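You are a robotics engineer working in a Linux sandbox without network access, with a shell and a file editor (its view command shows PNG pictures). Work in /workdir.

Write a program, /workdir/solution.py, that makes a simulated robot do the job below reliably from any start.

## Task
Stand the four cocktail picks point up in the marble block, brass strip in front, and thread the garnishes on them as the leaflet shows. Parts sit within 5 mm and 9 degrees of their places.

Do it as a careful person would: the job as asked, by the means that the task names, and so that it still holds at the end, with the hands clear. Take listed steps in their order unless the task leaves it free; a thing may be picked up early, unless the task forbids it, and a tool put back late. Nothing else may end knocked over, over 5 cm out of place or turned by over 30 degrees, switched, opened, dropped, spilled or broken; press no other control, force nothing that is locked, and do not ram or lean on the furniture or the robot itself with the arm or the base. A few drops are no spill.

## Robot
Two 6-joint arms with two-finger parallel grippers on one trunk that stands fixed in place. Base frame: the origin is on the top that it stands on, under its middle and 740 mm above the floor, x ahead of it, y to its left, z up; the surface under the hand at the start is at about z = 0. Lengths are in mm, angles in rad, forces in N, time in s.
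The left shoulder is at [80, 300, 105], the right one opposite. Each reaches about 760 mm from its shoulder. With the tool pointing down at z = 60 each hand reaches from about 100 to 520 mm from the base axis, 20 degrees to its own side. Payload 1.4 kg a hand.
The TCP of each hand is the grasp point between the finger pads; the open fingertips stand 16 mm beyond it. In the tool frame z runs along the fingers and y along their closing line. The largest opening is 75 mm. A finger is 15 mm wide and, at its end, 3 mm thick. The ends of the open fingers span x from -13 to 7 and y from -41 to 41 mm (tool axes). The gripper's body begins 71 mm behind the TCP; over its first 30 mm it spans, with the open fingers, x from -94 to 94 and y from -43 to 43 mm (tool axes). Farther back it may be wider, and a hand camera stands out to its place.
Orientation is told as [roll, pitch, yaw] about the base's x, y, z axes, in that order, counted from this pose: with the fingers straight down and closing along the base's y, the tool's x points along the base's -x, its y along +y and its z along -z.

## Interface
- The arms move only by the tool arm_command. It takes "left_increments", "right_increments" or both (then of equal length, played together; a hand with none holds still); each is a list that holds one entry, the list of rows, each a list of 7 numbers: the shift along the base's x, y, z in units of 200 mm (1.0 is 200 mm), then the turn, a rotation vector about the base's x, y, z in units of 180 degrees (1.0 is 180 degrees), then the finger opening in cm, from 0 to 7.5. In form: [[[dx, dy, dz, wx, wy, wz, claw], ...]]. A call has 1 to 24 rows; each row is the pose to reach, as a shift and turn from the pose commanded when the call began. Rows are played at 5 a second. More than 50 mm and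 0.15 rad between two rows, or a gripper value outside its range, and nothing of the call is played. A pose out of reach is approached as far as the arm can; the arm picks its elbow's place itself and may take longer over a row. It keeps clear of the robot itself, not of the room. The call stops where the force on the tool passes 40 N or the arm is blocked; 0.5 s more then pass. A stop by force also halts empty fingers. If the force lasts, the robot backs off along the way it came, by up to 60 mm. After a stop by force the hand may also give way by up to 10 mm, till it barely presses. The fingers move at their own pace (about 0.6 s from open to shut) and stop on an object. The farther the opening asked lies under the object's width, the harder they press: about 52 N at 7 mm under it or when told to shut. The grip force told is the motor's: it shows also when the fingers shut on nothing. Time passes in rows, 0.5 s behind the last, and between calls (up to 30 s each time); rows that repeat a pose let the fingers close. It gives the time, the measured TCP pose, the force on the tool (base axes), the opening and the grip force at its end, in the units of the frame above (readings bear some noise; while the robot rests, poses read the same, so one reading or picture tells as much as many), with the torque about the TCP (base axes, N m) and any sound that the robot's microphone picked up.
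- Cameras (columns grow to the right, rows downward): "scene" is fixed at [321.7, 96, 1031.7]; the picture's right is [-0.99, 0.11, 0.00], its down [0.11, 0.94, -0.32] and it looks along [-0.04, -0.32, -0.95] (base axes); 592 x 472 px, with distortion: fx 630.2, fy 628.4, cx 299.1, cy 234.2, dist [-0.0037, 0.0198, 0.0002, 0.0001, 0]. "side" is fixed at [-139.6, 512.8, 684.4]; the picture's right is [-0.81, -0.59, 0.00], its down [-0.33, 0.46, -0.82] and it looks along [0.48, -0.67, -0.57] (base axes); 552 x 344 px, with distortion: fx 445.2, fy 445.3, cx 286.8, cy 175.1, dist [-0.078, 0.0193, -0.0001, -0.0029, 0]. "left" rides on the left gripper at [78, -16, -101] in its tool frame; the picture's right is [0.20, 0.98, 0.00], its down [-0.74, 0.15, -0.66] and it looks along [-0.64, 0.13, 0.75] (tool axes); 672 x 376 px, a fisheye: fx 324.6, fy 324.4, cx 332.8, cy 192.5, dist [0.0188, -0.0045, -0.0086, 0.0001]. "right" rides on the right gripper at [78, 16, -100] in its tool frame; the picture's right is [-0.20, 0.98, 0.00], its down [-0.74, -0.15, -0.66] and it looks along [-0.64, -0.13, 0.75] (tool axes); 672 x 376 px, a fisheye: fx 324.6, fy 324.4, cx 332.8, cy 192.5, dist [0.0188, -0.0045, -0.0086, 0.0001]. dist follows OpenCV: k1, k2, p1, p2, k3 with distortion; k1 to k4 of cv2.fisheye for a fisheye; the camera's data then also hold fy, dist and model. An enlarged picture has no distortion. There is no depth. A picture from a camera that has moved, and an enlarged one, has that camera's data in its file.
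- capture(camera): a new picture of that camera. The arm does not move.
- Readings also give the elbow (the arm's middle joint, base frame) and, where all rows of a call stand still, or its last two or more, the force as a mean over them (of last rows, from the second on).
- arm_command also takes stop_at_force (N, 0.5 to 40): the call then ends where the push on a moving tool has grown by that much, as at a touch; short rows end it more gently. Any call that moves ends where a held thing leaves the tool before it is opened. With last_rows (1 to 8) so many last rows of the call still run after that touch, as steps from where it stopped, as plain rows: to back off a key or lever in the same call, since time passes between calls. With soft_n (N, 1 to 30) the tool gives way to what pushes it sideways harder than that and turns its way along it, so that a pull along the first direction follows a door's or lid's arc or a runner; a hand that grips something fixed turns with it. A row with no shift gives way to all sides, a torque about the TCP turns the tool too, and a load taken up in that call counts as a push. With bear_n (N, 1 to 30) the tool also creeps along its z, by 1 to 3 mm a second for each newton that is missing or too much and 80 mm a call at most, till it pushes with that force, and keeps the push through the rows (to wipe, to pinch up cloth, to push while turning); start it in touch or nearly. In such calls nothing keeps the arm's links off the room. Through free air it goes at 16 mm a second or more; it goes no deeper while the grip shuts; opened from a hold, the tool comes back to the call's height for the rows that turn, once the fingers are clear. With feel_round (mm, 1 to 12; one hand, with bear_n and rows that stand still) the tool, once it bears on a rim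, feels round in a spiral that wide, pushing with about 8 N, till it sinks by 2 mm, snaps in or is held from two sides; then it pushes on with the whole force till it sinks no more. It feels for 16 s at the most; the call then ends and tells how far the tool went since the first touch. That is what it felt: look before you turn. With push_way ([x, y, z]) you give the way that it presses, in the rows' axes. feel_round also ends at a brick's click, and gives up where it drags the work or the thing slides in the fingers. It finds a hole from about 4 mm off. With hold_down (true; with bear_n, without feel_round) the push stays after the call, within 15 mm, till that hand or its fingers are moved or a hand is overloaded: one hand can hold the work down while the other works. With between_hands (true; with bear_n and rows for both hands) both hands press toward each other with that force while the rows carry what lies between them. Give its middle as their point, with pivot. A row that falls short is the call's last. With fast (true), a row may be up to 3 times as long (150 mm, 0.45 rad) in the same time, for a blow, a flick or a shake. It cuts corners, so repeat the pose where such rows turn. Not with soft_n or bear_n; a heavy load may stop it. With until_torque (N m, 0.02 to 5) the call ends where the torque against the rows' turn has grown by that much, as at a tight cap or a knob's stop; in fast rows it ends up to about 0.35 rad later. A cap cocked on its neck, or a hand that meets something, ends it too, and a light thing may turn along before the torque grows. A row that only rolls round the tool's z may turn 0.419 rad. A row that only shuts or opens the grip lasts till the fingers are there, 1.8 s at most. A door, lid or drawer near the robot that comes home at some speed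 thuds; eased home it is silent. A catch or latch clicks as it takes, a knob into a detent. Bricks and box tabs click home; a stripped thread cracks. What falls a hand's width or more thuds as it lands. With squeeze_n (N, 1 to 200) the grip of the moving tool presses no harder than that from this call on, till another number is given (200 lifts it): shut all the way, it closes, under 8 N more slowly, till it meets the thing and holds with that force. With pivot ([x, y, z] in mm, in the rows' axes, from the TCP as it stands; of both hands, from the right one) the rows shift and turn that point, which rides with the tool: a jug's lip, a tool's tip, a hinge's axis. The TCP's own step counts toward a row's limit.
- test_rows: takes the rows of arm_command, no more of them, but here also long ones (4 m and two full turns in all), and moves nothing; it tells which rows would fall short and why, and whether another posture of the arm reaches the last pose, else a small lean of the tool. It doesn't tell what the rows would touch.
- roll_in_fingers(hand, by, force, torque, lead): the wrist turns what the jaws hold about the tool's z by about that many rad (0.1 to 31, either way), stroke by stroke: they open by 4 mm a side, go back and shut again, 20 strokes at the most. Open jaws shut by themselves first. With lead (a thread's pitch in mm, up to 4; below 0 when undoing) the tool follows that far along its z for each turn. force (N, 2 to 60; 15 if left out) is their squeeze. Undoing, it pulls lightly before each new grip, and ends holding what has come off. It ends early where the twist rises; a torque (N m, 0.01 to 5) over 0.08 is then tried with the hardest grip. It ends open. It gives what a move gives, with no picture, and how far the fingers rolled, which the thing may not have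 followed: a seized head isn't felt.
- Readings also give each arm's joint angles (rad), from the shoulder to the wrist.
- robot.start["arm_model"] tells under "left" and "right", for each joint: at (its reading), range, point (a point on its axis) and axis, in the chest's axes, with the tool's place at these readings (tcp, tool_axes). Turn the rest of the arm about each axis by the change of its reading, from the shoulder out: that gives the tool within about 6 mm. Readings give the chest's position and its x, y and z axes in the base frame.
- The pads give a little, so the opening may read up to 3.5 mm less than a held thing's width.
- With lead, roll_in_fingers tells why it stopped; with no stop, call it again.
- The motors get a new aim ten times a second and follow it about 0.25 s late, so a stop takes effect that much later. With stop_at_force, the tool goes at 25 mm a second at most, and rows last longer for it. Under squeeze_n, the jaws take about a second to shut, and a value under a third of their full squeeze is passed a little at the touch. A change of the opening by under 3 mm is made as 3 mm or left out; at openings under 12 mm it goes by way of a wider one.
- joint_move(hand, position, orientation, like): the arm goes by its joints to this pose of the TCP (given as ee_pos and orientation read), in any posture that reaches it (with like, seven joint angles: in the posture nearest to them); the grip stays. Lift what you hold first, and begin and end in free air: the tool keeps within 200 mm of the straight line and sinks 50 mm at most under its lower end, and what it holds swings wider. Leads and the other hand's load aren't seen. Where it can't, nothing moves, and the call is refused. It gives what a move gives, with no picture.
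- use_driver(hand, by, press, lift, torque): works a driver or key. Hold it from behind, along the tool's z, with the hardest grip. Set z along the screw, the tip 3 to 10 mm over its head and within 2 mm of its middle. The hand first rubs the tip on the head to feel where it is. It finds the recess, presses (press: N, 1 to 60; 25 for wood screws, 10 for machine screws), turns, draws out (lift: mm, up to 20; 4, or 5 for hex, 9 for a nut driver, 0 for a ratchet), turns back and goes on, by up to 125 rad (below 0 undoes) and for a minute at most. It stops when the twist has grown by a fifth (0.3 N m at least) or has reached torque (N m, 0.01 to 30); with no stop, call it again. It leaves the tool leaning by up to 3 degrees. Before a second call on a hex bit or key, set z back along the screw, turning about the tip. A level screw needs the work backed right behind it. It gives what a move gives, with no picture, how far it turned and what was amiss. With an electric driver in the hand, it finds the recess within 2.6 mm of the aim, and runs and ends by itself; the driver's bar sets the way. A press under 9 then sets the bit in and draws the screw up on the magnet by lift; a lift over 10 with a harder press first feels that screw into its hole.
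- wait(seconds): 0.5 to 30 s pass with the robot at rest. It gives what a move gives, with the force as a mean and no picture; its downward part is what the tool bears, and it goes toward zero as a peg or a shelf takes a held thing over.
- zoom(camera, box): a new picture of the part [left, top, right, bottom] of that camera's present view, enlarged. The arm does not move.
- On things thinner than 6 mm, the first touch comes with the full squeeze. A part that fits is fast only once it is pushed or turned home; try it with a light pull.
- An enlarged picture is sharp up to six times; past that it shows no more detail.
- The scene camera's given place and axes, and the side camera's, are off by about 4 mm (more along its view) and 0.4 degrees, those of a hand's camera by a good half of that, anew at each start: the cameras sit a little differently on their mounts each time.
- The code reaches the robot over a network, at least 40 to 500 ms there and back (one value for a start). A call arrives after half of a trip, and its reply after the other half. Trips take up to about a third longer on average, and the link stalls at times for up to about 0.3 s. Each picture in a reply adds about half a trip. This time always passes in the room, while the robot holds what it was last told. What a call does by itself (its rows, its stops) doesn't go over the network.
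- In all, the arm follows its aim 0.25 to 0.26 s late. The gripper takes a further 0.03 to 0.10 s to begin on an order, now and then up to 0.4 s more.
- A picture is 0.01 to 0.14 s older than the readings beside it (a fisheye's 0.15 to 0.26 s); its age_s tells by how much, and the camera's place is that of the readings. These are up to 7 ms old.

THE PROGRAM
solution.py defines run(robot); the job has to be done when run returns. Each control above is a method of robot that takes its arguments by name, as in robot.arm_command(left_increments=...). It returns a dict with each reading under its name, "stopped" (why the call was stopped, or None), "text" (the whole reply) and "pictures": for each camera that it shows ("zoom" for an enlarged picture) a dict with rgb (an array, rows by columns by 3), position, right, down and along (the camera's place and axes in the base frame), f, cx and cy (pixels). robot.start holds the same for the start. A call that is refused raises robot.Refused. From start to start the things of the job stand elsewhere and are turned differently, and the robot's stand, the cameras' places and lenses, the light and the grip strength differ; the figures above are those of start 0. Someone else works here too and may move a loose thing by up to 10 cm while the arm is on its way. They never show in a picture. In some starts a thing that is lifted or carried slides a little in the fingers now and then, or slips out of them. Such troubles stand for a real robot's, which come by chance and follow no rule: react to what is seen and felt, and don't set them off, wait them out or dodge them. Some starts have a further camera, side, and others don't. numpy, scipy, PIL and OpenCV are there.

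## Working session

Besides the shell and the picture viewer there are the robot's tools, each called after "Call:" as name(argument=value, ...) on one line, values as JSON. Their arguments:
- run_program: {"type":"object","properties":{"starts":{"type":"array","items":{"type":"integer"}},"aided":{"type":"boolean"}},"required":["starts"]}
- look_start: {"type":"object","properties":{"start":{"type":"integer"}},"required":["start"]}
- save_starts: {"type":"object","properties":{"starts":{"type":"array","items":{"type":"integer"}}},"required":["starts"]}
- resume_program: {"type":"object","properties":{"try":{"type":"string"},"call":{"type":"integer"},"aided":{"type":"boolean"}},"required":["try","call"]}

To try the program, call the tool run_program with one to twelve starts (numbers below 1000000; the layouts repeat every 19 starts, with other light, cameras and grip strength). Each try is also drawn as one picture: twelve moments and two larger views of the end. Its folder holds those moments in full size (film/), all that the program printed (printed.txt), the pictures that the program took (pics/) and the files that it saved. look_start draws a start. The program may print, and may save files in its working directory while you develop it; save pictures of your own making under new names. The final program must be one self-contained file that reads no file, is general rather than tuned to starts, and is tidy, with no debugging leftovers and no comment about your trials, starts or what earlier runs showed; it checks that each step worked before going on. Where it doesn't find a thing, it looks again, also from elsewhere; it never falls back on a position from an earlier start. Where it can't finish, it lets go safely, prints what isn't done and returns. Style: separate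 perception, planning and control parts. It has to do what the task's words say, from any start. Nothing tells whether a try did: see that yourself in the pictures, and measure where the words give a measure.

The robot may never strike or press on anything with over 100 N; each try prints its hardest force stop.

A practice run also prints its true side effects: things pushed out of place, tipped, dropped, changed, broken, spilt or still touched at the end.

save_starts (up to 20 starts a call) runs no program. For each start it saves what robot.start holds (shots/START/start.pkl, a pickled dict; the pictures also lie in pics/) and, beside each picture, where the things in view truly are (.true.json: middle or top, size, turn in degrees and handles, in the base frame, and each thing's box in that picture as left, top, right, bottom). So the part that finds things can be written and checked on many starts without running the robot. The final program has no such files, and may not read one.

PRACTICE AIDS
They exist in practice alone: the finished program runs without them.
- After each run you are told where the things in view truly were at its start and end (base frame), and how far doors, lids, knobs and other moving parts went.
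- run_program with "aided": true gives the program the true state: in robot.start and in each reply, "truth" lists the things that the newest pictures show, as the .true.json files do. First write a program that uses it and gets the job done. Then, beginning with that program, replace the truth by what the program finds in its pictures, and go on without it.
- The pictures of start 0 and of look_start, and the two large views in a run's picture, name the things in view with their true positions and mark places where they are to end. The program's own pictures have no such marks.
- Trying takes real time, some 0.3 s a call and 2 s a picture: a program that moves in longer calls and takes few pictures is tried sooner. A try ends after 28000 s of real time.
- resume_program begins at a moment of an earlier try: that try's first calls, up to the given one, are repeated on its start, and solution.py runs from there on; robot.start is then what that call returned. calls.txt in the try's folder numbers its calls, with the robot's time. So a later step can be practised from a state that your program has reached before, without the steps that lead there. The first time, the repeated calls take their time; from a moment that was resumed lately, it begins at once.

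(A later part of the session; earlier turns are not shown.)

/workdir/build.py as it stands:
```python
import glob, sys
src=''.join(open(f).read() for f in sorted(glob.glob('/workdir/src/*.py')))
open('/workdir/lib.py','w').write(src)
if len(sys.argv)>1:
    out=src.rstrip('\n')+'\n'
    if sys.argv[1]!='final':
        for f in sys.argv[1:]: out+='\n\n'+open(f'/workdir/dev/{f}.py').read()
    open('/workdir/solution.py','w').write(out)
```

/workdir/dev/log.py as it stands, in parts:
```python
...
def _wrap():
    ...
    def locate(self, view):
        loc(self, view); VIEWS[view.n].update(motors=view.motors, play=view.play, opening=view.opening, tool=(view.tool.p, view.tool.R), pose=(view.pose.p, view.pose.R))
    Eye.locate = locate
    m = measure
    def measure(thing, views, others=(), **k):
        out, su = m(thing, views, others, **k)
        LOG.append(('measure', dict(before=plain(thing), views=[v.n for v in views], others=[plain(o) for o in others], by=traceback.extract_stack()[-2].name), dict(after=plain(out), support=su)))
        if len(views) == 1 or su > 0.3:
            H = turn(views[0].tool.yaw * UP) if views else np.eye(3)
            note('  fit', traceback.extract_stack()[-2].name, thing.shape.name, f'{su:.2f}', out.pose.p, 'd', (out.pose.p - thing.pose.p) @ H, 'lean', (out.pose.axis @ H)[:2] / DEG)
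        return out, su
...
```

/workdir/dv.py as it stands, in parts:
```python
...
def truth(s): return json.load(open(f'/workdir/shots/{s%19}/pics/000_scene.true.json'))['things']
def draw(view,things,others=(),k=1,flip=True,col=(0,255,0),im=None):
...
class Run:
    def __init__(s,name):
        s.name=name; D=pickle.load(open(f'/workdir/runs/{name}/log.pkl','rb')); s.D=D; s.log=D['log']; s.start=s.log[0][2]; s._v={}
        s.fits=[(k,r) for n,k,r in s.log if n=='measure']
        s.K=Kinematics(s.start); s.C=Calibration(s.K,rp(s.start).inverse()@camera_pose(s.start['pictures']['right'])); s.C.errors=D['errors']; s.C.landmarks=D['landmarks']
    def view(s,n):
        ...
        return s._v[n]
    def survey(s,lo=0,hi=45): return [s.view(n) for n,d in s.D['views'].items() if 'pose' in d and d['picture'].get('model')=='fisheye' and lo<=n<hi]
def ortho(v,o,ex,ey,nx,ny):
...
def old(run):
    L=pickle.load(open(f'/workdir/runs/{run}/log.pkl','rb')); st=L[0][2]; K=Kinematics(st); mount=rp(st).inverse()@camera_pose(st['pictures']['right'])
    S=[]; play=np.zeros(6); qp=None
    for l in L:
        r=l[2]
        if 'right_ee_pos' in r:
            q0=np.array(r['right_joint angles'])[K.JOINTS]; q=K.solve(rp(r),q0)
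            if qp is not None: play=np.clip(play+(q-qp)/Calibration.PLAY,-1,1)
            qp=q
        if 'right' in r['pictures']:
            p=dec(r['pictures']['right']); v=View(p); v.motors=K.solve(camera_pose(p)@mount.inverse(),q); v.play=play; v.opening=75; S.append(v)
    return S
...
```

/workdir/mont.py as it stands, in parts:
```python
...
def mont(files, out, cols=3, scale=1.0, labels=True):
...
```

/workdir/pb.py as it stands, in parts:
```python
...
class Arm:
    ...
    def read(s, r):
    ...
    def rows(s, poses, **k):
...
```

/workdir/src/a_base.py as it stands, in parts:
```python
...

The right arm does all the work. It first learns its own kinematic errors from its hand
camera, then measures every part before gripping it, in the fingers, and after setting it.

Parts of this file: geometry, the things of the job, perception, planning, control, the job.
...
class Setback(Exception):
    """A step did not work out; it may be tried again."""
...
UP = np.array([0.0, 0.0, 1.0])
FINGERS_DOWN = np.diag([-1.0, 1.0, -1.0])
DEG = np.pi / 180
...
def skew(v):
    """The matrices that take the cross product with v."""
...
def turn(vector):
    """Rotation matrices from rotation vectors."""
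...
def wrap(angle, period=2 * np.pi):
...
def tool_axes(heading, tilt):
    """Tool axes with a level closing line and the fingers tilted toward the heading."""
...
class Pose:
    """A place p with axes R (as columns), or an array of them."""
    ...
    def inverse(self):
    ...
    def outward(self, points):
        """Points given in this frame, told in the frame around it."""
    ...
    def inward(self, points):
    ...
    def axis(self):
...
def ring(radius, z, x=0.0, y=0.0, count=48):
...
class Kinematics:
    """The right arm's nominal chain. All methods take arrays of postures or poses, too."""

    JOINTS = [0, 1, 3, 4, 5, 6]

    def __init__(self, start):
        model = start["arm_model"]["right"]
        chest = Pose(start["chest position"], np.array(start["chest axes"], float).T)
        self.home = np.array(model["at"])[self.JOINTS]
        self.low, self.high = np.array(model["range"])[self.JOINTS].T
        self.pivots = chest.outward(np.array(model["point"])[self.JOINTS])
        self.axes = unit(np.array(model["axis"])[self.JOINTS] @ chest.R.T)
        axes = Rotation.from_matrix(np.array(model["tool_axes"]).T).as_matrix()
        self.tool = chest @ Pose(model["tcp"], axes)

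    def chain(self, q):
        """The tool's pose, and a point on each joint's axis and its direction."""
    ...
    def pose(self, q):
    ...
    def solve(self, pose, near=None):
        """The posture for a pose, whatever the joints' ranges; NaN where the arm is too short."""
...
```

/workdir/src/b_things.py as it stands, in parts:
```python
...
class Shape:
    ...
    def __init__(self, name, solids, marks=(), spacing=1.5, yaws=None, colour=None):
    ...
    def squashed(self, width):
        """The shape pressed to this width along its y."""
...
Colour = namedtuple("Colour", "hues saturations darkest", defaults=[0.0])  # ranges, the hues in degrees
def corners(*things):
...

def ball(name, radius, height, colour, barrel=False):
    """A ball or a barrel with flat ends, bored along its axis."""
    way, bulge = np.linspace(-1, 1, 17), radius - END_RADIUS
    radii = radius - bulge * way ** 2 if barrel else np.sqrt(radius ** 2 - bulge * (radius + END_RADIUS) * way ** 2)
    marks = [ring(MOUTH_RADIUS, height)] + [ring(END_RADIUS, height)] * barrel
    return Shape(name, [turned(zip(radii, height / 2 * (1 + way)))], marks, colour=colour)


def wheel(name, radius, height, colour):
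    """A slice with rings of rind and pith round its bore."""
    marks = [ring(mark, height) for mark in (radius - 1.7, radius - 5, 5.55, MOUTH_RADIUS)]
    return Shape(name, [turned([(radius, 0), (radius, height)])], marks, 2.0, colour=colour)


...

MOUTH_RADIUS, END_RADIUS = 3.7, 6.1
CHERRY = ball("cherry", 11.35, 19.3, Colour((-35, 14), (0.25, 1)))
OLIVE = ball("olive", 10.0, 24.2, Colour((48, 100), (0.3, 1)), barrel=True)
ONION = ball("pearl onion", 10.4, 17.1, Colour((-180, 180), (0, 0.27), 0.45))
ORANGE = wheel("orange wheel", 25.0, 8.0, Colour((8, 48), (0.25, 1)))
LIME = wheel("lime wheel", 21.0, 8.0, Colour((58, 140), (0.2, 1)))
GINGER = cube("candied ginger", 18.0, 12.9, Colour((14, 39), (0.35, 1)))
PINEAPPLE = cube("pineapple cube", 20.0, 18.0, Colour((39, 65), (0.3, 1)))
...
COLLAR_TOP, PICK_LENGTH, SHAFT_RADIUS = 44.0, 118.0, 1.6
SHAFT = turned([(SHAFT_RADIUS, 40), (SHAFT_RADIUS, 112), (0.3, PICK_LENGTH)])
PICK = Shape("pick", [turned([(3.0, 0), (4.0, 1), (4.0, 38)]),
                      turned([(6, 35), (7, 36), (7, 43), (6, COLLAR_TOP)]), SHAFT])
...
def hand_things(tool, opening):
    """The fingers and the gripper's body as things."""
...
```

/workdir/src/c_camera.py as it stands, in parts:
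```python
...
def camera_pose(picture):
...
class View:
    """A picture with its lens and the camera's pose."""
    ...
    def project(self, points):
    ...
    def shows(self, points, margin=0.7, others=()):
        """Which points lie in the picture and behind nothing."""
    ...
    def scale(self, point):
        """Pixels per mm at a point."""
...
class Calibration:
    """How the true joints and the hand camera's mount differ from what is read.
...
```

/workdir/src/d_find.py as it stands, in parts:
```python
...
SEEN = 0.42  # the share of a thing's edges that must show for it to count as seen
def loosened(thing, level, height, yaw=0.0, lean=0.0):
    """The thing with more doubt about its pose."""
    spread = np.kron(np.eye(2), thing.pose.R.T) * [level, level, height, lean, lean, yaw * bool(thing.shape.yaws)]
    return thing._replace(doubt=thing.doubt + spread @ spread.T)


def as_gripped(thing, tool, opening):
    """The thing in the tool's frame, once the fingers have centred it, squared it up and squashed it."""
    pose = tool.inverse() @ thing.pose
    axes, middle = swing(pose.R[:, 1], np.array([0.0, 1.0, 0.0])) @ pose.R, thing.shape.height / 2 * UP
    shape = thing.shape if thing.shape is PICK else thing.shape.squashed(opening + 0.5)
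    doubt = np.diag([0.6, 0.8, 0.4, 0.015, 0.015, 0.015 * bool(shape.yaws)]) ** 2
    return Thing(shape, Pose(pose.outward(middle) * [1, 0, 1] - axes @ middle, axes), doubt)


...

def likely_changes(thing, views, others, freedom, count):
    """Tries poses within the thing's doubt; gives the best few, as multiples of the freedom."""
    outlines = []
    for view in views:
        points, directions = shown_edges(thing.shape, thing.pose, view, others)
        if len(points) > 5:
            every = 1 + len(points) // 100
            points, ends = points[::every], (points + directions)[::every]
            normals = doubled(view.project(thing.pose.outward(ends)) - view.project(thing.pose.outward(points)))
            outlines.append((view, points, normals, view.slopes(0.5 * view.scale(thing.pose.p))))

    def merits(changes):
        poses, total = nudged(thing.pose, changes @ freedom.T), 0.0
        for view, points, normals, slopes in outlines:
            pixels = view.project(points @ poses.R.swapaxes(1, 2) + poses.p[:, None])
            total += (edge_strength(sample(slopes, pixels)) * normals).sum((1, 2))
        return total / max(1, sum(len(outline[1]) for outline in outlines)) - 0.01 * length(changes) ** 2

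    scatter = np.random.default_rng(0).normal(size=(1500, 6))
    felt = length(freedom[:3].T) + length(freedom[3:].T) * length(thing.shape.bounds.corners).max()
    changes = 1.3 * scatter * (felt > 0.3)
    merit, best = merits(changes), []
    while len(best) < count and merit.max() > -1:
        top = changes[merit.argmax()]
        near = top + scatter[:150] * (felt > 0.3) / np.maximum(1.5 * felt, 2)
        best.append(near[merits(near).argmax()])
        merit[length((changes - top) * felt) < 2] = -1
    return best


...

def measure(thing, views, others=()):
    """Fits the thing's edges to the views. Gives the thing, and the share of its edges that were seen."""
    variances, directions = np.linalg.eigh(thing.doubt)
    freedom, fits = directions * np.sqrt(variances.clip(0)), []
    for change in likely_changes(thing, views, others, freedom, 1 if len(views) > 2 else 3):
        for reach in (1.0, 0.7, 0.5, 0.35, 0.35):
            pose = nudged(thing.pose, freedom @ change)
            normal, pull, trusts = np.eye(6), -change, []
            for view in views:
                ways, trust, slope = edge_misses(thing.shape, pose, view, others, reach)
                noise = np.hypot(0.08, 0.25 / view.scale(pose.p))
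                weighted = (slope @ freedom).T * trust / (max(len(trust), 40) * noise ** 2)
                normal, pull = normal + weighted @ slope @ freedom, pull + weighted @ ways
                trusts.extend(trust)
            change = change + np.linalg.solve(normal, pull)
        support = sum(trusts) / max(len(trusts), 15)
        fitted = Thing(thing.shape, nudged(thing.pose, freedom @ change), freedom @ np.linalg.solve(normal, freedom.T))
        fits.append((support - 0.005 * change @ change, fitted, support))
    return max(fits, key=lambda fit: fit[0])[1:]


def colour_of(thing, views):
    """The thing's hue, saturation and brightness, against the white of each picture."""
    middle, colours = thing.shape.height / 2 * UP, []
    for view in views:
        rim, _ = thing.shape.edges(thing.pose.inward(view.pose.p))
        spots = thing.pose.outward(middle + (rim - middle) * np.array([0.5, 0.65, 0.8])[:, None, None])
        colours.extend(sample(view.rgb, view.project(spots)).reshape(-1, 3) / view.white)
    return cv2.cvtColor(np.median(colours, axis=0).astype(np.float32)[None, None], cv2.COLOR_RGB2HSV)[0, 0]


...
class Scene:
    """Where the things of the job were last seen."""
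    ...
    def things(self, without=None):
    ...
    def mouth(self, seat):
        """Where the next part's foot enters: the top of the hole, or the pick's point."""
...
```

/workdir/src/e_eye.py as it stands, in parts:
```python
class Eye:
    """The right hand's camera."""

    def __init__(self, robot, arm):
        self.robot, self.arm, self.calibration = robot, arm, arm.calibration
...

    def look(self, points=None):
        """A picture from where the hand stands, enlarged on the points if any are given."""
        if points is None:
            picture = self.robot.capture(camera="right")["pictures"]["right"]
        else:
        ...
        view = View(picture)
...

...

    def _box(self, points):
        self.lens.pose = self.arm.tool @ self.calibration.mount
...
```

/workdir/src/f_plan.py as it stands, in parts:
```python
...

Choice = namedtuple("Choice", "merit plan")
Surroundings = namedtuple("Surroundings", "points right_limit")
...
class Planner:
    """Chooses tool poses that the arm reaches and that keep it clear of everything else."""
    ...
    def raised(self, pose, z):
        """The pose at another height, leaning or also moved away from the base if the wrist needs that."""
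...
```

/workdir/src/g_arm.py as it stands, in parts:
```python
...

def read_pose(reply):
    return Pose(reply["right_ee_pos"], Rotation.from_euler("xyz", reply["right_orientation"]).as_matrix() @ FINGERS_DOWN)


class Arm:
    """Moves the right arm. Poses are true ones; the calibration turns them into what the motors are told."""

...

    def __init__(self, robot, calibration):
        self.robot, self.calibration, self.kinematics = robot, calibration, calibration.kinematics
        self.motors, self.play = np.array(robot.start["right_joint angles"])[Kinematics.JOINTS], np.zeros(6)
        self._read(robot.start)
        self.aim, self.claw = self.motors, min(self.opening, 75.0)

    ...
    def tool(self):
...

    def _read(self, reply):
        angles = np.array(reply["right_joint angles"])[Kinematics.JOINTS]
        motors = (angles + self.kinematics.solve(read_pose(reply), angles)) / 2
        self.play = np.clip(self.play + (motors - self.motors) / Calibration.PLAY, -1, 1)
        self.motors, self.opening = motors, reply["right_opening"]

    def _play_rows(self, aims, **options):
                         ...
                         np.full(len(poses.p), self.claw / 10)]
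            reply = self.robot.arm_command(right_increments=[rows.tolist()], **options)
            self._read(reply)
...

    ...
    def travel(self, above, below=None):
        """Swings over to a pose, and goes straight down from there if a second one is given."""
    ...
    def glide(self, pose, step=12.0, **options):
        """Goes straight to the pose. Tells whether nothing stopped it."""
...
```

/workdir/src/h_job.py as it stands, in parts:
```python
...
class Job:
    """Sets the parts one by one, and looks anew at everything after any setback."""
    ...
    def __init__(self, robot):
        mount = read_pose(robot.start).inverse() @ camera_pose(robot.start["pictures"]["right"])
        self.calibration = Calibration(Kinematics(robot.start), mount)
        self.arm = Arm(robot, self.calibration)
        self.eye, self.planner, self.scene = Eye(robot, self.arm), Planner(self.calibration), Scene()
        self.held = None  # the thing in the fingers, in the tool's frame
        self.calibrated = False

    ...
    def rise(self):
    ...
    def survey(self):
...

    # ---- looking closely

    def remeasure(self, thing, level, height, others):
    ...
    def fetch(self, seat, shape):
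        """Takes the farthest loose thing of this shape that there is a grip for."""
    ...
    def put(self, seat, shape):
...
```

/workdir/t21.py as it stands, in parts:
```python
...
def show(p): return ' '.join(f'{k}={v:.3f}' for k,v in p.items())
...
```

View /workdir/v/a.png

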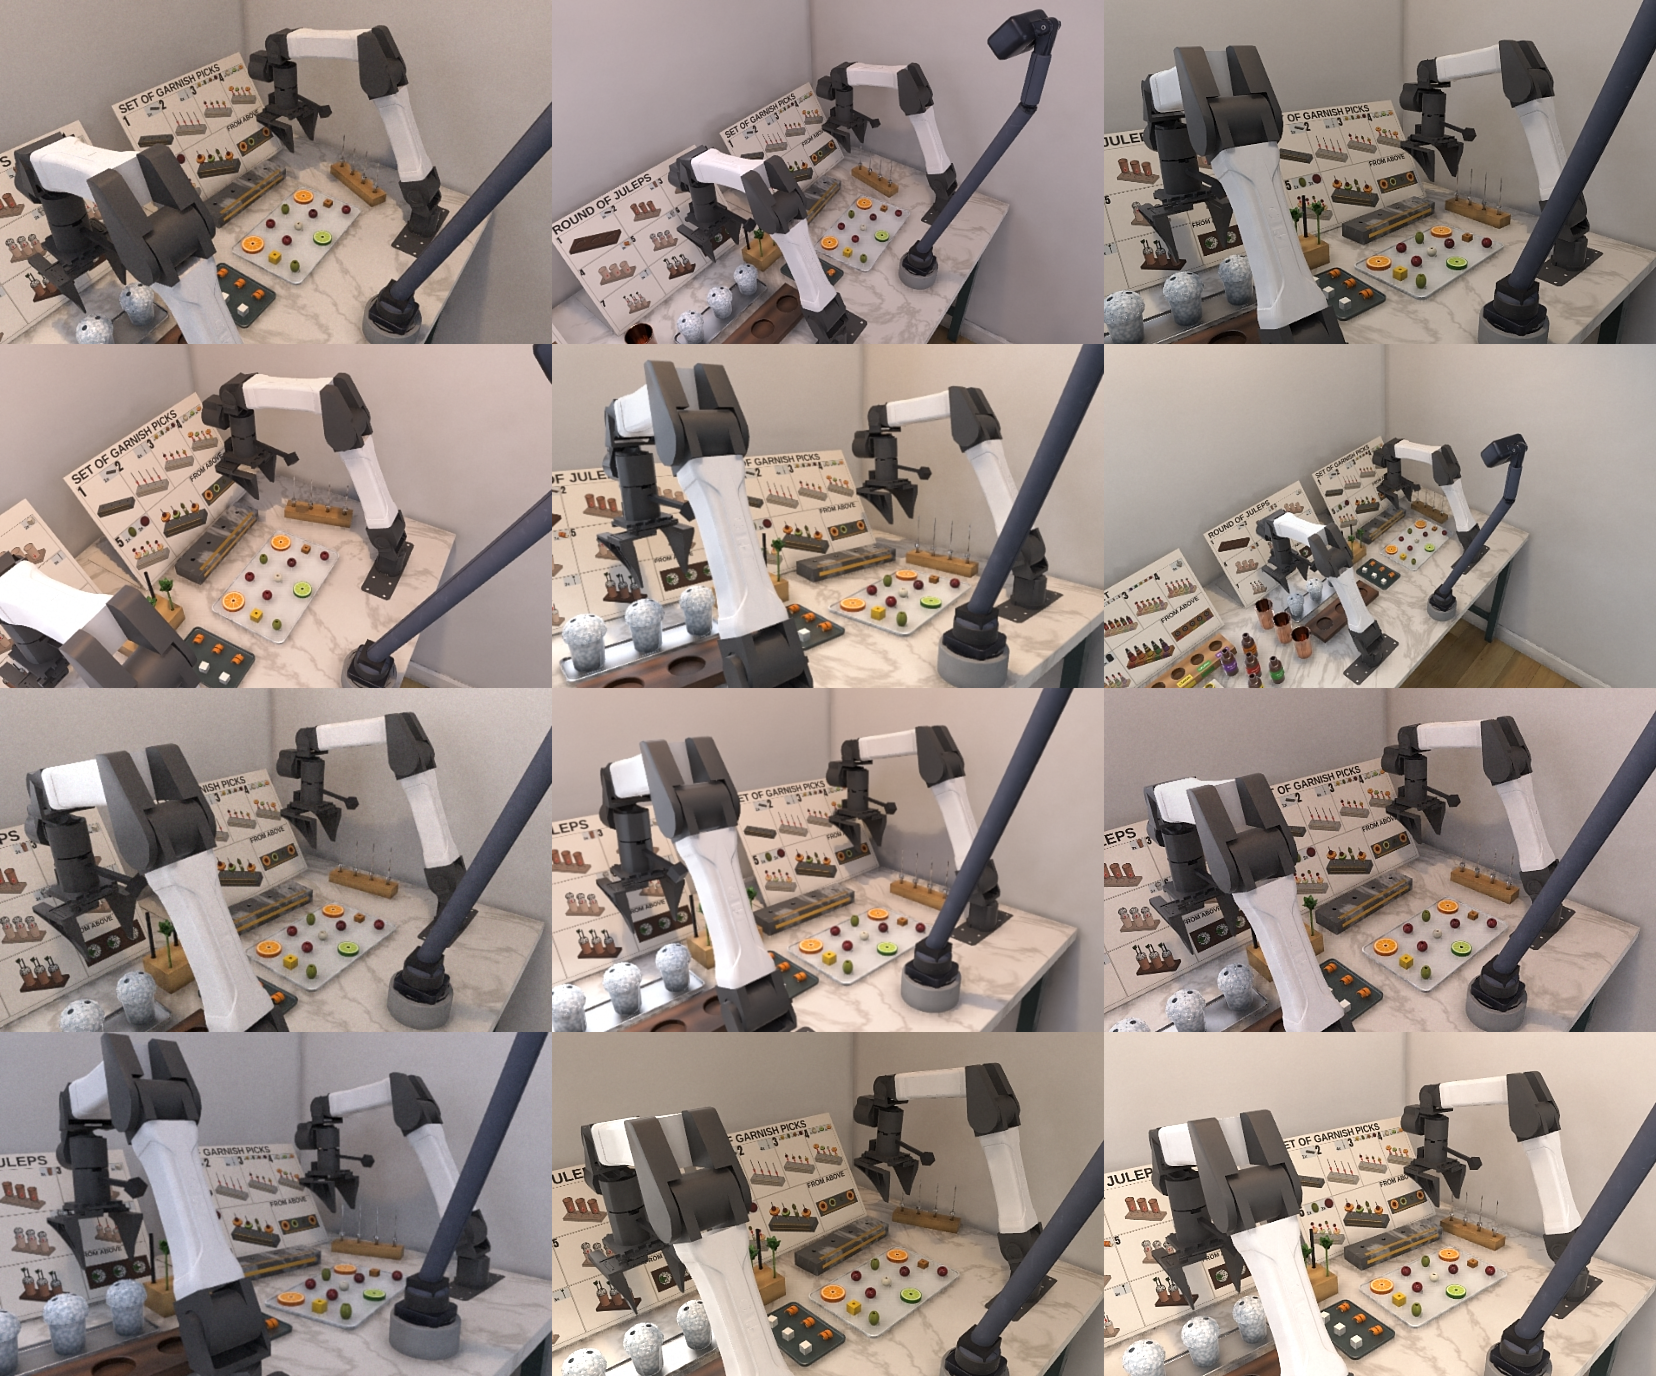

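```bash
cd /workdir && cp -r src src_014 && python3 - <<'EOF'
import re
def sub(f,a,b,n=1):
    s=open(f).read(); assert s.count(a)>=1,(f,a); open(f,'w').write(s.replace(a,b) if n==0 else s.replace(a,b,n))
f='src/a_base.py'
sub(f,'''    """The right arm's nominal chain.''','''    """An arm's nominal chain.''')
sub(f,'''    def __init__(self, start):
        model = start["arm_model"]["right"]''','''    def __init__(self, start, side):
        model = start["arm_model"][side]''')
sub(f,'''The right arm does all the work. It first learns its own kinematic errors from its hand
camera, then measures every part before gripping it, in the fingers, and after setting it.
''','''The right arm does the work. It first learns its own kinematic errors from its hand camera,
then measures every part before gripping it, in the fingers, and after setting it. The left
hand holds its camera beside the block, so that each fit is seen from two sides.
''')
f='src/b_things.py'
sub(f,'''    marks = [ring(MOUTH_RADIUS, height)] + [ring(END_RADIUS, height)] * barrel
''','''    marks = [ring(mark, height - max(MOUTH_RADIUS - mark, 0)) for mark in rims]
''')
sub(f,'def ball(name, radius, height, colour, barrel=False):\n    """A ball or a barrel with flat ends, bored along its axis."""','def ball(name, radius, height, rims, colour, barrel=False):\n    """A ball or a barrel with flat ends and a chamfered bore; the rims are those of its circles that show."""')
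sub(f,'(radius - 1.7, radius - 5, 5.55, MOUTH_RADIUS)','(0.932 * radius, 0.803 * radius, 0.222 * radius, MOUTH_RADIUS)')
sub(f,'''MOUTH_RADIUS, END_RADIUS = 3.7, 6.1
CHERRY = ball("cherry", 11.35, 19.3, Colour((-35, 14), (0.25, 1)))
OLIVE = ball("olive", 10.0, 24.2, Colour((48, 100), (0.3, 1)), barrel=True)
ONION = ball("pearl onion", 10.4, 17.1, Colour((-180, 180), (0, 0.27), 0.45))''','''BORE_RADIUS, MOUTH_RADIUS, END_RADIUS = 2.65, 3.75, 6.1
CHERRY = ball("cherry", 11.35, 19.4, [MOUTH_RADIUS], Colour((-35, 14), (0.25, 1)))
OLIVE = ball("olive", 10.0, 24.3, [MOUTH_RADIUS, END_RADIUS], Colour((48, 100), (0.3, 1)), barrel=True)
ONION = ball("pearl onion", 10.5, 17.3, [BORE_RADIUS] * 2, Colour((-180, 180), (0, 0.27), 0.45))''')
sub(f,'18.0, 12.9,','18.0, 12.8,')
f='src/d_find.py'
sub(f,'''[level, level, height, lean, lean, yaw * bool(thing.shape.yaws)]
''','''[level, level, height, lean, lean, yaw * bool(thing.shape.yaws)]
    spread[:3, 3:] = skew(min(thing.shape.height / 2, PIVOT_HEIGHT) * UP) @ spread[3:, 3:]
''')
sub(f,'squashed(opening + 0.5)','squashed(opening + 1.1)')
sub(f,'def likely_changes(thing, views, others, freedom, count):','def likely_changes(thing, views, others, freedom, count):')
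sub(f,'''normal(size=(1500, 6))''','''normal(size=(max(1500, 500 * count), 6))''')
sub(f,'''def measure(thing, views, others=()):''','''def measure(thing, views, others=(), guesses=3):''')
sub(f,'''1 if len(views) > 2 else 3)''','''1 if len(views) > 2 else guesses)''')
sub(f,'''def colour_of(''','''def measure_in_turn(thing, views, others):
    """Measures a thing in views whose heights may not quite agree. It has to show in each."""
    for view in views:
        thing, support = measure(loosened(thing, 0, 1.5), [view], others)
        if support < SEEN:
            raise Setback(f"the {thing.shape.name} is not seen where it should be")
    return thing


def colour_of(''')
sub('src/b_things.py','SHAFT = turned','PIVOT_HEIGHT = 12.0  # a pick has play in its hole and leans about this point\nSHAFT = turned')
f='src/g_arm.py'
sub(f,'''def read_pose(reply):
    return Pose(reply["right_ee_pos"], Rotation.from_euler("xyz", reply["right_orientation"]).as_matrix() @ FINGERS_DOWN)


''','')
sub(f,'Moves the right arm.','Moves an arm.')
sub(f,'''    def __init__(self, robot, calibration):
        self.robot, self.calibration, self.kinematics = robot, calibration, calibration.kinematics
        self.motors, self.play = np.array(robot.start["right_joint angles"])[Kinematics.JOINTS], np.zeros(6)
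''','''    def __init__(self, robot, side):
        self.robot, self.side, self.kinematics = robot, side, Kinematics(robot.start, side)
        mount = self._read_pose(robot.start).inverse() @ camera_pose(robot.start["pictures"][side])
        self.calibration = Calibration(self.kinematics, mount)
        self.motors, self.play = self.kinematics.home, np.zeros(6)
''')
sub(f,'''    def _read(self, reply):
        angles = np.array(reply["right_joint angles"])[Kinematics.JOINTS]
        motors = (angles + self.kinematics.solve(read_pose(reply), angles)) / 2''','''    def _read_pose(self, reply):
        axes = Rotation.from_euler("xyz", reply[f"{self.side}_orientation"]).as_matrix() @ FINGERS_DOWN
        return Pose(reply[f"{self.side}_ee_pos"], axes)

    def _read(self, reply):
        angles = np.array(reply[f"{self.side}_joint angles"])[Kinematics.JOINTS]
        motors = (angles + self.kinematics.solve(self._read_pose(reply), angles)) / 2''')
sub(f,'reply["right_opening"]','reply[f"{self.side}_opening"]')
sub(f,'right_increments=[rows.tolist()], **options','**{f"{self.side}_increments": [rows.tolist()]}, **options')
f='src/e_eye.py'
sub(f,"The right hand's camera.","A hand's camera.")
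sub(f,'["pictures"]["right"])','["pictures"][arm.side])')
sub(f,'camera="right")["pictures"]["right"]','camera=self.arm.side)["pictures"][self.arm.side]')
sub(f,'camera="right"','camera=self.arm.side')
sub(f,'''    def _box(self, points):''','''    def orient(self, landmark, others):
        """Learns where the camera truly stands from a thing whose place is known, for as long as it stays there."""
        for points, shift, angle, guesses in ((None, 10, 0.045, 60), (corners(landmark), 4, 0.005, 6)):
            view = self.look(points)
            spread = np.diag([shift] * 3 + [angle] * 3)
            spread[:3, 3:] = angle * skew(landmark.pose.inward(view.pose.p))
            seen, support = measure(landmark._replace(doubt=spread @ spread.T), [view], others, guesses)
            self.calibration.nominal_mount = view.tool.inverse() @ landmark.pose @ seen.pose.inverse() @ view.pose

    def _box(self, points):''')
f='src/f_plan.py'
sub(f,'''Choice = namedtuple''','''LOOKOUT = Pose([-335, -75, 275], tool_axes(13 * DEG, 25 * DEG))  # the left hand's post, in the block's frame

Choice = namedtuple''')
f='src/h_job.py'
sub(f,'''        mount = read_pose(robot.start).inverse() @ camera_pose(robot.start["pictures"]["right"])
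        self.calibration = Calibration(Kinematics(robot.start), mount)
        self.arm = Arm(robot, self.calibration)
        self.eye, self.planner, self.scene = Eye(robot, self.arm), Planner(self.calibration), Scene()
''','''        self.arm = Arm(robot, "right")
        self.calibration = self.arm.calibration
        self.eye, self.lookout = Eye(robot, self.arm), Eye(robot, Arm(robot, "left"))
        self.planner, self.scene = Planner(self.calibration), Scene()
''')
sub(f,'''    # ---- looking closely
''','''    def post_lookout(self):
        arm, post = self.lookout.arm, self.scene.block.pose @ LOOKOUT
        planner = Planner(arm.calibration)
        arm.glide(planner.raised(arm.tool, post.p[2]), 25)
        arm.travel(planner.raised(post, post.p[2]))
        self.lookout.orient(self.scene.block, self.scene.things(without=self.scene.block))

    # ---- looking closely
''')
sub('dv.py',"Kinematics(s.start)","Kinematics(s.start,'right')")
sub('dv.py',"Kinematics(st)","Kinematics(st,'right')")
EOF
cat > dev/probe.py <<'EOF'
def run(robot):
    job = Job(robot)
    job.survey()
    job.post_lookout()
    cs = Job.check_seat
    def check_seat(self, seat, doubt):
        cs(self, seat, doubt)
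        self.lookout.look(np.array([self.arm.tool.outward(self.held.pose.p) + 30 * UP, self.scene.mouth(seat) - 60 * UP]))
    Job.check_seat = check_seat
    for seat, shape in ((0, PICK), (3, PICK), (3, ONION), (0, LIME)):
        job.fetch(seat, shape); job.put(seat, shape)
    job.rise()
EOF
python3 build.py probe log && python3 t28.py && cat > t31.py <<'EOF'
from dv import *
class R: pass
for s in range(19):
    r=R(); r.start=pickle.load(open(f'shots/{s}/start.pkl','rb')); b=[t for t in truth(s) if 'block' in t['name']][0]
    if s==0: print(b)
    a=Arm(r,'left'); P=Planner(a.calibration); B=Pose([*b['centre'][:2],0],turn(wrap(b['yaw']*DEG+np.pi/2,np.pi)*UP-np.pi/2*UP)); post=B@LOOKOUT
    up=P.raised(a.tool,275); p=P.raised(post,275); cam=p@a.calibration.mount
    v=View(r.start['pictures']['left'],cam); v.screens=hand_things(p,75); pts=B.outward([[x,8,z] for x in (-127,127) for z in (34,160)])
    print(s,up.p,p.p,a.kinematics.solve(p),B.inward(cam.p).round(0),v.shows(pts,8).all(),v.project(pts).mean(0).round())
EOF
python3 t31.py
```

```text
1 rank 5 [-0.23  0.84  0.  ] [46.74  0.07  0.9 ] True 0.4825315034824979 [210.82 -62.52   4.5 ] [(np.float64(0.31), array([211., -62.,   4.])), (np.float64(0.24), array([210., -65.,   4.])), (np.float64(0.16), array([218.,  64.,   1.])), (np.float64(0.2), array([ 293., -191.,   -1.]))]
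2 rank 5 [ 0.06 -0.9   0.  ] [70.99  0.05  0.79] True 0.4044106787236067 [ 276.76 -114.26    3.42] [(np.float64(0.28), array([ 277., -115.,    3.])), (np.float64(0.27), array([339., 137.,  -0.])), (np.float64(0.26), array([246., 139.,  -1.])), (np.float64(0.26), array([294., 139.,  -2.]))]
3 rank 5 [-0.35 -0.32  0.  ] [52.33  0.06  0.77] True 0.50419402230606 [ 263.48 -135.92    2.55] [(np.float64(0.37), array([ 264., -136.,    2.])), (np.float64(0.36), array([326., 128.,  -0.])), (np.float64(0.32), array([233., 130.,   0.])), (np.float64(0.36), array([280., 130.,  -1.]))]
7 rank 5 [-0.64  0.21  0.  ] [68.86  0.04  0.9 ] True 0.4531016846615839 [201.25 -57.7    2.24] [(np.float64(0.29), array([201., -58.,   2.])), (np.float64(0.19), array([ 470., -248.,    3.])), (np.float64(0.19), array([ 117., -190.,   -2.])), (np.float64(0.19), array([ 272., -193.,   -4.]))]
13 rank 5 [-0.73  0.64  0.  ] [84.57  0.04  0.93] True 0.48992678006504636 [213.25 -72.73   3.6 ] [(np.float64(0.34), array([213., -73.,   4.])), (np.float64(0.23), array([ 276., -212.,   -2.])), (np.float64(0.18), array([234., 114.,   4.])), (np.float64(0.22), array([290., 105.,   7.]))]
18 rank 5 [-0.05  4.77  0.  ] [83.78  0.05  0.8 ] True 0.5356890612801303 [ 244.11 -131.72    9.29] [(np.float64(0.4), array([ 244., -132.,    9.])), (np.float64(0.33), array([325., 122.,   7.])), (np.float64(0.3), array([233., 127.,   6.])), (np.float64(0.33), array([280., 125.,   6.]))]
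{'name': 'marble pick block', 'centre': [470.0, -148.0, 17.0], 'size': [255.0, 70.0, 34.0], 'yaw': -91.0, 'tilt': 0, 'foot_top_z': [0.0, 34.0], 'box': [167, 226, 219, 385]}
0 [393.05 295.34 275.  ] [400.86 188.26 275.  ] [ 0.23  0.15  1.09  1.46  1.16 -1.08] [-445. -128.  314.] False [291. 136.]
1 [395.88 295.21 275.  ] [287.73 262.36 275.  ] [ 0.   -0.36  1.56  1.47  1.12 -1.17] [-445. -130.  309.] False [283. 127.]
2 [398.77 295.29 275.  ] [348.09 154.19 275.  ] [ 0.39  0.06  1.17  1.48  1.23 -0.81] [-445. -122.  320.] True [304. 143.]
3 [395.65 295.44 275.  ] [377. 170. 275.] [ 0.3   0.1   1.14  1.46  1.18 -0.99] [-446. -126.  315.] True [295. 137.]
4 [397.04 295.7  275.  ] [407.55 166.42 275.  ] [ 0.28  0.21  1.01  1.47  1.16 -1.08] [-446. -127.  314.] False [289. 136.]
5 [396.72 295.12 275.  ] [379.16 108.64 275.  ] [ 0.47  0.23  0.99  1.45  1.24 -0.8 ] [-445. -124.  316.] True [301. 136.]
6 [396.97 294.92 275.  ] [372.39 269.64 275.  ] [-0.02 -0.04  1.3   1.49  1.1  -1.47] [-441. -134.  316.] False [272. 149.]
7 [393.19 295.73 275.  ] [332.64 279.47 275.  ] [-0.07 -0.23  1.48  1.46  1.08 -1.44] [-441. -135.  313.] False [269. 142.]
8 [396.89 295.41 275.  ] [316.35 255.18 275.  ] [ 0.03 -0.25  1.48  1.46  1.11 -1.23] [-445. -130.  311.] False [280. 134.]
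9 [397.42 294.96 275.  ] [376.39 287.64 275.  ] [-0.08 -0.05  1.32  1.47  1.09 -1.53] [-440. -134.  317.] False [268. 152.]
10 [396.53 295.24 275.  ] [342.81 166.95 275.  ] [ 0.36  0.03  1.2   1.49  1.22 -0.87] [-445. -122.  320.] True [302. 143.]
11 [396.27 295.14 275.  ] [398.55 170.42 275.  ] [ 0.28  0.17  1.07  1.46  1.16 -1.09] [-445. -127.  314.] False [289. 136.]
12 [397.47 295.12 275.  ] [352.39 198.33 275.  ] [ 0.24  0.    1.24  1.48  1.19 -0.94] [-446. -124.  317.] True [298. 140.]
13 [398.21 295.79 275.  ] [320.74 241.41 275.  ] [ 0.08 -0.22  1.46  1.46  1.11 -1.25] [-444. -130.  312.] False [280. 135.]
14 [396.43 295.3  275.  ] [397.86 234.26 275.  ] [ 0.09  0.09  1.16  1.47  1.13 -1.23] [-445. -129.  314.] False [284. 139.]
15 [396.8  295.02 275.  ] [393.  94. 275.] [ 0.49  0.33  0.85  1.49  1.24 -0.8 ] [-447. -123.  316.] True [301. 137.]
16 [396.44 296.05 275.  ] [361.81 174.95 275.  ] [ 0.31  0.06  1.18  1.47  1.2  -0.91] [-446. -124.  316.] True [300. 139.]
17 [397.73 295.71 275.  ] [344.57 187.62 275.  ] [ 0.28 -0.01  1.25  1.49  1.19 -0.96] [-445. -124.  318.] True [299. 140.]
18 [392.11 295.   275.  ] [422.35 207.18 275.  ] [ 0.16  0.19  1.05  1.47  1.12 -1.29] [-443. -131.  314.] False [278. 140.]
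```

```bash
cd /workdir && sed -i 's/LOOKOUT = Pose(\[-335, -75, 275\], tool_axes(13 \* DEG, 25 \* DEG))/LOOKOUT = Pose([-335, -40, 275], tool_axes(23 * DEG, 25 * DEG))/' src/f_plan.py && python3 build.py probe log && sed -i 's/v.shows(pts,8)/v.shows(pts,14)/' t31.py && python3 t31.py | cut -c 70- | tail -19 | tr '\n' ';'
```

```text
.48  1.2  -0.91] [-435. -109.  314.] False [238. 129.];.47  1.18 -0.98] [-435. -109.  315.] False [237. 129.];.44  1.28 -0.68] [-436. -105.  319.] False [247. 131.];.23 -0.83] [-437. -107.  316.] False [242. 130.];.44  1.2  -0.91] [-437. -110.  311.] False [233. 125.];.44  1.28 -0.66] [-436. -107.  315.] False [245. 124.];.49  1.13 -1.25] [-433. -113.  315.] False [224. 140.];.46  1.13 -1.22] [-432. -112.  314.] False [225. 136.];.48  1.17 -1.04] [-436. -109.  316.] False [235. 133.];.46  1.12 -1.31] [-432. -113.  314.] False [219. 142.];1.45  1.26 -0.72] [-435. -105.  319.] False [246. 131.];1.49  1.2  -0.92] [-435. -108.  315.] False [236. 129.];1.48  1.24 -0.79] [-436. -105.  319.] False [244. 133.];1.48  1.16 -1.06] [-435. -109.  317.] False [235. 134.];1.46  1.17 -1.04] [-436. -111.  313.] False [231. 131.];1.28 -0.66] [-438. -107.  311.] False [242. 119.];1.48  1.25 -0.76] [-437. -106.  318.] False [246. 133.];1.48  1.24 -0.8 ] [-435. -105.  320.] False [245. 133.];1.48  1.16 -1.1 ] [-434. -112.  312.] False [226. 131.];
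```

Call:
run_program(starts=[25,34], aided=true)

```text
start 25: the program ran to its end; ended at 86 s after 41 calls; force stops 0; side effects: none; picture: runs/015_start25/film.png
truly, at the start (base frame, mm): marble pick block middle [406.0, -72.0, 17.0], turned -97.0 degrees; steel cocktail pick middle [238.0, -346.0, 64.0], turned -87.0 degrees; red cherry middle [231.0, -126.0, 14.0], turned -93.0 degrees; orange wheel middle [285.0, -177.0, 8.0], turned -93.0 degrees; red cherry middle [238.0, -16.0, 14.0], turned -93.0 degrees; steel cocktail pick middle [283.0, -344.0, 64.0], turned -87.0 degrees; candied ginger middle [220.0, -182.0, 11.0], turned -93.0 degrees; lime wheel middle [177.0, -67.0, 8.0], turned -93.0 degrees; red cherry middle [170.0, -179.0, 14.0], turned -93.0 degrees; steel cocktail pick middle [328.0, -341.0, 64.0], turned -87.0 degrees; green olive middle [183.0, 45.0, 16.0], turned -93.0 degrees; pearl onion middle [240.0, -71.0, 13.0], turned -93.0 degrees; green olive middle [295.0, -104.0, 16.0], turned -93.0 degrees; steel cocktail pick middle [373.0, -339.0, 64.0], turned -87.0 degrees; pineapple cube middle [233.0, 42.0, 13.0], turned -93.0 degrees; orange wheel middle [298.0, 29.0, 8.0], turned -93.0 degrees
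truly, at the end (base frame, mm): marble pick block middle [406.0, -72.0, 17.0], turned -97.0 degrees; steel cocktail pick middle [238.0, -346.0, 64.0], turned -87.0 degrees; red cherry middle [231.0, -126.0, 14.0], turned -93.0 degrees; orange wheel middle [285.0, -177.0, 8.0], turned -93.0 degrees; red cherry middle [238.0, -16.0, 14.0], turned -93.0 degrees; steel cocktail pick middle [283.0, -344.0, 64.0], turned -87.0 degrees; candied ginger middle [220.0, -182.0, 11.0], turned -93.0 degrees; lime wheel middle [177.0, -67.0, 8.0], turned -93.0 degrees; red cherry middle [170.0, -179.0, 14.0], turned -93.0 degrees; steel cocktail pick middle [328.0, -341.0, 64.0], turned -87.0 degrees; green olive middle [183.0, 45.0, 16.0], turned -93.0 degrees; pearl onion middle [240.0, -71.0, 13.0], turned -93.0 degrees; green olive middle [295.0, -104.0, 16.0], turned -93.0 degrees; steel cocktail pick middle [373.0, -339.0, 64.0], turned -87.0 degrees; pineapple cube middle [233.0, 42.0, 13.0], turned -93.0 degrees; orange wheel middle [298.0, 29.0, 8.0], turned -93.0 degrees
^^^^^^^^^^^^^^^^^^^^^^
TypeError: measure() takes from 2 to 3 positional arguments but 4 were given

calls 41 real 90 cpu 23 setbacks []

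start 34: the program ran to its end; ended at 83 s after 41 calls; force stops 0; side effects: none; picture: runs/015_start34/film.png
truly, at the start (base frame, mm): marble pick block middle [468.0, -241.0, 17.0], turned -90.0 degrees; steel cocktail pick middle [339.0, -509.0, 64.0], turned -76.0 degrees; red cherry middle [269.0, -296.0, 14.0], turned -93.0 degrees; orange wheel middle [323.0, -347.0, 8.0], turned -93.0 degrees; red cherry middle [275.0, -186.0, 14.0], turned -93.0 degrees; steel cocktail pick middle [383.0, -498.0, 64.0], turned -76.0 degrees; candied ginger middle [258.0, -353.0, 11.0], turned -93.0 degrees; lime wheel middle [214.0, -238.0, 8.0], turned -93.0 degrees; red cherry middle [208.0, -350.0, 14.0], turned -93.0 degrees; steel cocktail pick middle [426.0, -487.0, 64.0], turned -76.0 degrees; green olive middle [221.0, -126.0, 16.0], turned -93.0 degrees; pearl onion middle [277.0, -242.0, 13.0], turned -93.0 degrees; green olive middle [333.0, -275.0, 16.0], turned -93.0 degrees; steel cocktail pick middle [470.0, -475.0, 64.0], turned -76.0 degrees; pineapple cube middle [271.0, -129.0, 13.0], turned -93.0 degrees; orange wheel middle [335.0, -142.0, 8.0], turned -93.0 degrees
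truly, at the end (base frame, mm): marble pick block middle [468.0, -241.0, 17.0], turned -90.0 degrees; steel cocktail pick middle [339.0, -509.0, 64.0], turned -76.0 degrees; red cherry middle [269.0, -296.0, 14.0], turned -93.0 degrees; orange wheel middle [323.0, -347.0, 8.0], turned -93.0 degrees; red cherry middle [275.0, -186.0, 14.0], turned -93.0 degrees; steel cocktail pick middle [383.0, -498.0, 64.0], turned -76.0 degrees; candied ginger middle [258.0, -353.0, 11.0], turned -93.0 degrees; lime wheel middle [214.0, -238.0, 8.0], turned -93.0 degrees; red cherry middle [208.0, -350.0, 14.0], turned -93.0 degrees; steel cocktail pick middle [426.0, -487.0, 64.0], turned -76.0 degrees; green olive middle [221.0, -126.0, 16.0], turned -93.0 degrees; pearl onion middle [277.0, -242.0, 13.0], turned -93.0 degrees; green olive middle [333.0, -275.0, 16.0], turned -93.0 degrees; steel cocktail pick middle [470.0, -475.0, 64.0], turned -76.0 degrees; pineapple cube middle [271.0, -129.0, 13.0], turned -93.0 degrees; orange wheel middle [335.0, -142.0, 8.0], turned -93.0 degrees
^^^^^^^^^^^^^^^^^^^^^^
TypeError: measure() takes from 2 to 3 positional arguments but 4 were given

calls 41 real 88 cpu 24 setbacks []
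```

```bash
cd /workdir && sed -i 's/LOOKOUT = Pose(\[-335, -40, 275\], tool_axes(23 \* DEG, 25 \* DEG))/LOOKOUT = Pose([-335, -80, 275], tool_axes(0.0, 25 * DEG))/' src/f_plan.py && python3 - <<'EOF'
s=open('/workdir/dev/log.py').read()
s=s.replace("def measure(thing, views, others=(), **k):\n        out, su = m(thing, views, others, **k)","def measure(thing, views, others=(), *a, **k):\n        out, su = m(thing, views, others, *a, **k)")
s=s.replace("VIEWS[view.n].update(motors","VIEWS[view.n].update(side=self.arm.side, motors")
open('/workdir/dev/log.py','w').write(s)
s=open('/workdir/dv.py').read()
s=s.replace("and lo<=n<hi]","and lo<=n<hi and d.get('side')!='left']")
open('/workdir/dv.py','w').write(s)
EOF
python3 build.py probe log && python3 t31.py | cut -c 85- | tail -19 | tr '\n' ';'
```

```text
] [-453. -111.  315.] True [329. 134.];] [-453. -115.  308.] True [316. 124.];] [-453. -105.  316.] True [345. 136.];4. -109.  314.] True [334. 133.];] [-453. -110.  315.] True [328. 134.];] [-454. -107.  313.] True [341. 130.];] [-448. -121.  321.] True [308. 155.];] [-448. -121.  318.] True [304. 148.];] [-453. -115.  312.] True [314. 132.];] [-446. -122.  323.] False [304. 161.];1] [-454. -107.  314.] True [340. 131.];4] [-452. -110.  315.] True [328. 135.];9] [-454. -108.  313.] True [334. 130.];2] [-452. -115.  313.] True [313. 134.];9] [-452. -114.  315.] True [318. 138.];55. -106.  314.] True [341. 130.];6] [-454. -107.  314.] True [340. 134.];1] [-453. -108.  314.] True [335. 130.];5] [-450. -117.  317.] True [313. 141.];
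```

Call:
run_program(starts=[25,34], aided=true)

```text
start 25: the program ran to its end; ended at 246 s after 172 calls; force stops 0; side effects: none; picture: runs/016_start25/film.png
truly, at the start (base frame, mm): marble pick block middle [406.0, -72.0, 17.0], turned -97.0 degrees; steel cocktail pick middle [238.0, -346.0, 64.0], turned -87.0 degrees; red cherry middle [231.0, -126.0, 14.0], turned -93.0 degrees; orange wheel middle [285.0, -177.0, 8.0], turned -93.0 degrees; red cherry middle [238.0, -16.0, 14.0], turned -93.0 degrees; steel cocktail pick middle [283.0, -344.0, 64.0], turned -87.0 degrees; candied ginger middle [220.0, -182.0, 11.0], turned -93.0 degrees; lime wheel middle [177.0, -67.0, 8.0], turned -93.0 degrees; red cherry middle [170.0, -179.0, 14.0], turned -93.0 degrees; steel cocktail pick middle [328.0, -341.0, 64.0], turned -87.0 degrees; green olive middle [183.0, 45.0, 16.0], turned -93.0 degrees; pearl onion middle [240.0, -71.0, 13.0], turned -93.0 degrees; green olive middle [295.0, -104.0, 16.0], turned -93.0 degrees; steel cocktail pick middle [373.0, -339.0, 64.0], turned -87.0 degrees; pineapple cube middle [233.0, 42.0, 13.0], turned -93.0 degrees; orange wheel middle [298.0, 29.0, 8.0], turned -93.0 degrees
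truly, at the end (base frame, mm): marble pick block middle [406.0, -72.0, 17.0], turned -97.0 degrees; steel cocktail pick middle [238.0, -346.0, 64.0], turned -87.0 degrees; red cherry middle [232.0, -125.0, 14.0], turned -93.0 degrees; orange wheel middle [286.0, -176.0, 8.0], turned -93.0 degrees; red cherry middle [238.0, -15.0, 14.0], turned -93.0 degrees; steel cocktail pick middle [283.0, -344.0, 64.0], turned -87.0 degrees; candied ginger middle [220.0, -182.0, 11.0], turned -93.0 degrees; lime wheel middle [427.0, 19.0, 57.0], turned -116.0 degrees; red cherry middle [170.0, -179.0, 14.0], turned -93.0 degrees; steel cocktail pick middle [402.0, -166.0, 68.0], turned -56.0 degrees; green olive middle [184.0, 45.0, 16.0], turned -93.0 degrees; pearl onion middle [403.0, -167.0, 62.0], turned -115.0 degrees; green olive middle [295.0, -104.0, 16.0], turned -93.0 degrees; steel cocktail pick middle [425.0, 18.0, 68.0], turned -41.0 degrees; pineapple cube middle [234.0, 42.0, 13.0], turned -93.0 degrees; orange wheel middle [298.0, 29.0, 8.0], turned -93.0 degrees
calls 172 real 313 cpu 37 setbacks []

start 34: the program ran to its end; ended at 224 s after 155 calls; force stops 0; side effects: none; picture: runs/016_start34/film.png
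truly, at the start (base frame, mm): marble pick block middle [468.0, -241.0, 17.0], turned -90.0 degrees; steel cocktail pick middle [339.0, -509.0, 64.0], turned -76.0 degrees; red cherry middle [269.0, -296.0, 14.0], turned -93.0 degrees; orange wheel middle [323.0, -347.0, 8.0], turned -93.0 degrees; red cherry middle [275.0, -186.0, 14.0], turned -93.0 degrees; steel cocktail pick middle [383.0, -498.0, 64.0], turned -76.0 degrees; candied ginger middle [258.0, -353.0, 11.0], turned -93.0 degrees; lime wheel middle [214.0, -238.0, 8.0], turned -93.0 degrees; red cherry middle [208.0, -350.0, 14.0], turned -93.0 degrees; steel cocktail pick middle [426.0, -487.0, 64.0], turned -76.0 degrees; green olive middle [221.0, -126.0, 16.0], turned -93.0 degrees; pearl onion middle [277.0, -242.0, 13.0], turned -93.0 degrees; green olive middle [333.0, -275.0, 16.0], turned -93.0 degrees; steel cocktail pick middle [470.0, -475.0, 64.0], turned -76.0 degrees; pineapple cube middle [271.0, -129.0, 13.0], turned -93.0 degrees; orange wheel middle [335.0, -142.0, 8.0], turned -93.0 degrees
truly, at the end (base frame, mm): marble pick block middle [468.0, -241.0, 17.0], turned -90.0 degrees; steel cocktail pick middle [339.0, -509.0, 64.0], turned -76.0 degrees; red cherry middle [269.0, -296.0, 14.0], turned -93.0 degrees; orange wheel middle [323.0, -347.0, 8.0], turned -93.0 degrees; red cherry middle [275.0, -186.0, 14.0], turned -93.0 degrees; steel cocktail pick middle [383.0, -497.0, 64.0], turned -76.0 degrees; candied ginger middle [258.0, -353.0, 11.0], turned -93.0 degrees; lime wheel middle [474.0, -148.0, 57.0], turned -63.0 degrees; red cherry middle [208.0, -350.0, 14.0], turned -93.0 degrees; steel cocktail pick middle [476.0, -333.0, 68.0], turned 9.0 degrees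; green olive middle [221.0, -126.0, 16.0], turned -93.0 degrees; pearl onion middle [477.0, -333.0, 62.0], turned -117.0 degrees; green olive middle [333.0, -275.0, 16.0], turned -93.0 degrees; steel cocktail pick middle [474.0, -148.0, 68.0], turned 8.0 degrees; pineapple cube middle [271.0, -129.0, 13.0], turned -93.0 degrees; orange wheel middle [335.0, -142.0, 8.0], turned -93.0 degrees
calls 155 real 275 cpu 36 setbacks []
```

```bash
cd /workdir && grep -h orient runs/016*/notes.txt; cat > t32.py <<'EOF'
from dv import *
ims=[]
for name in sys.argv[1:]:
    r=Run(name); N=[n for n,d in r.D['views'].items() if d.get('side')=='left']; print(N)
    for i in (0,1,2,6,8,9,11,12):
        n=N[i]; v=r.view(n)
        if i<2: T=[thing(o['after']) for k,o in r.fits if k['views']==[n]]
        else:
            k,o=[(k,o) for k,o in r.fits if k['views']==[n-1]][-1]; T=[thing(o['after']),thing(k['others'][0])]+r.view(n-1).screens[:2]
        im=draw(v,T); ims.append(cv2.resize(im,(440,440*im.shape[0]//im.shape[1]),interpolation=cv2.INTER_AREA)); print(v.size,v.scale(T[0].pose.p).round(1),end=' ')
mont(ims,'v/a.png',4,1)
EOF
python3 t32.py 016_start25 016_start34
```

```text
41   fit orient marble block 0.43 [403.8 -69.3  -6.6] d [ 2.2 -6.  -2.3] lean [ 1.  -1.6]
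42   fit orient marble block 0.51 [410.9 -68.9  -3.6] d [1.  1.  0.7] lean [ 0.1 -0.1]
41   fit orient marble block 0.36 [ 467.5 -249.4    8.3] d [ 9.1 -0.1 11.1] lean [-1.  -0.7]
42   fit orient marble block 0.58 [ 468.7 -241.1   -2.3] d [0.9 1.3 0.5] lean [-0. -0.]
[41, 42, 55, 60, 64, 84, 89, 97, 117, 121, 126, 153, 162, 167]
[672 376] 0.6 [672 672] 2.4 [672 672] 3.2 [672 672] 3.4 [672 672] 3.0 [672 672] 3.0 [672 672] 3.9 [672 672] 4.0 [41, 42, 57, 61, 65, 85, 89, 96, 114, 118, 122, 143, 147, 150]
[672 376] 0.6 [672 672] 2.5 [672 672] 3.1 [672 672] 3.4 [672 672] 3.0 [672 672] 3.0 [672 672] 3.7 [672 672] 4.1 
```

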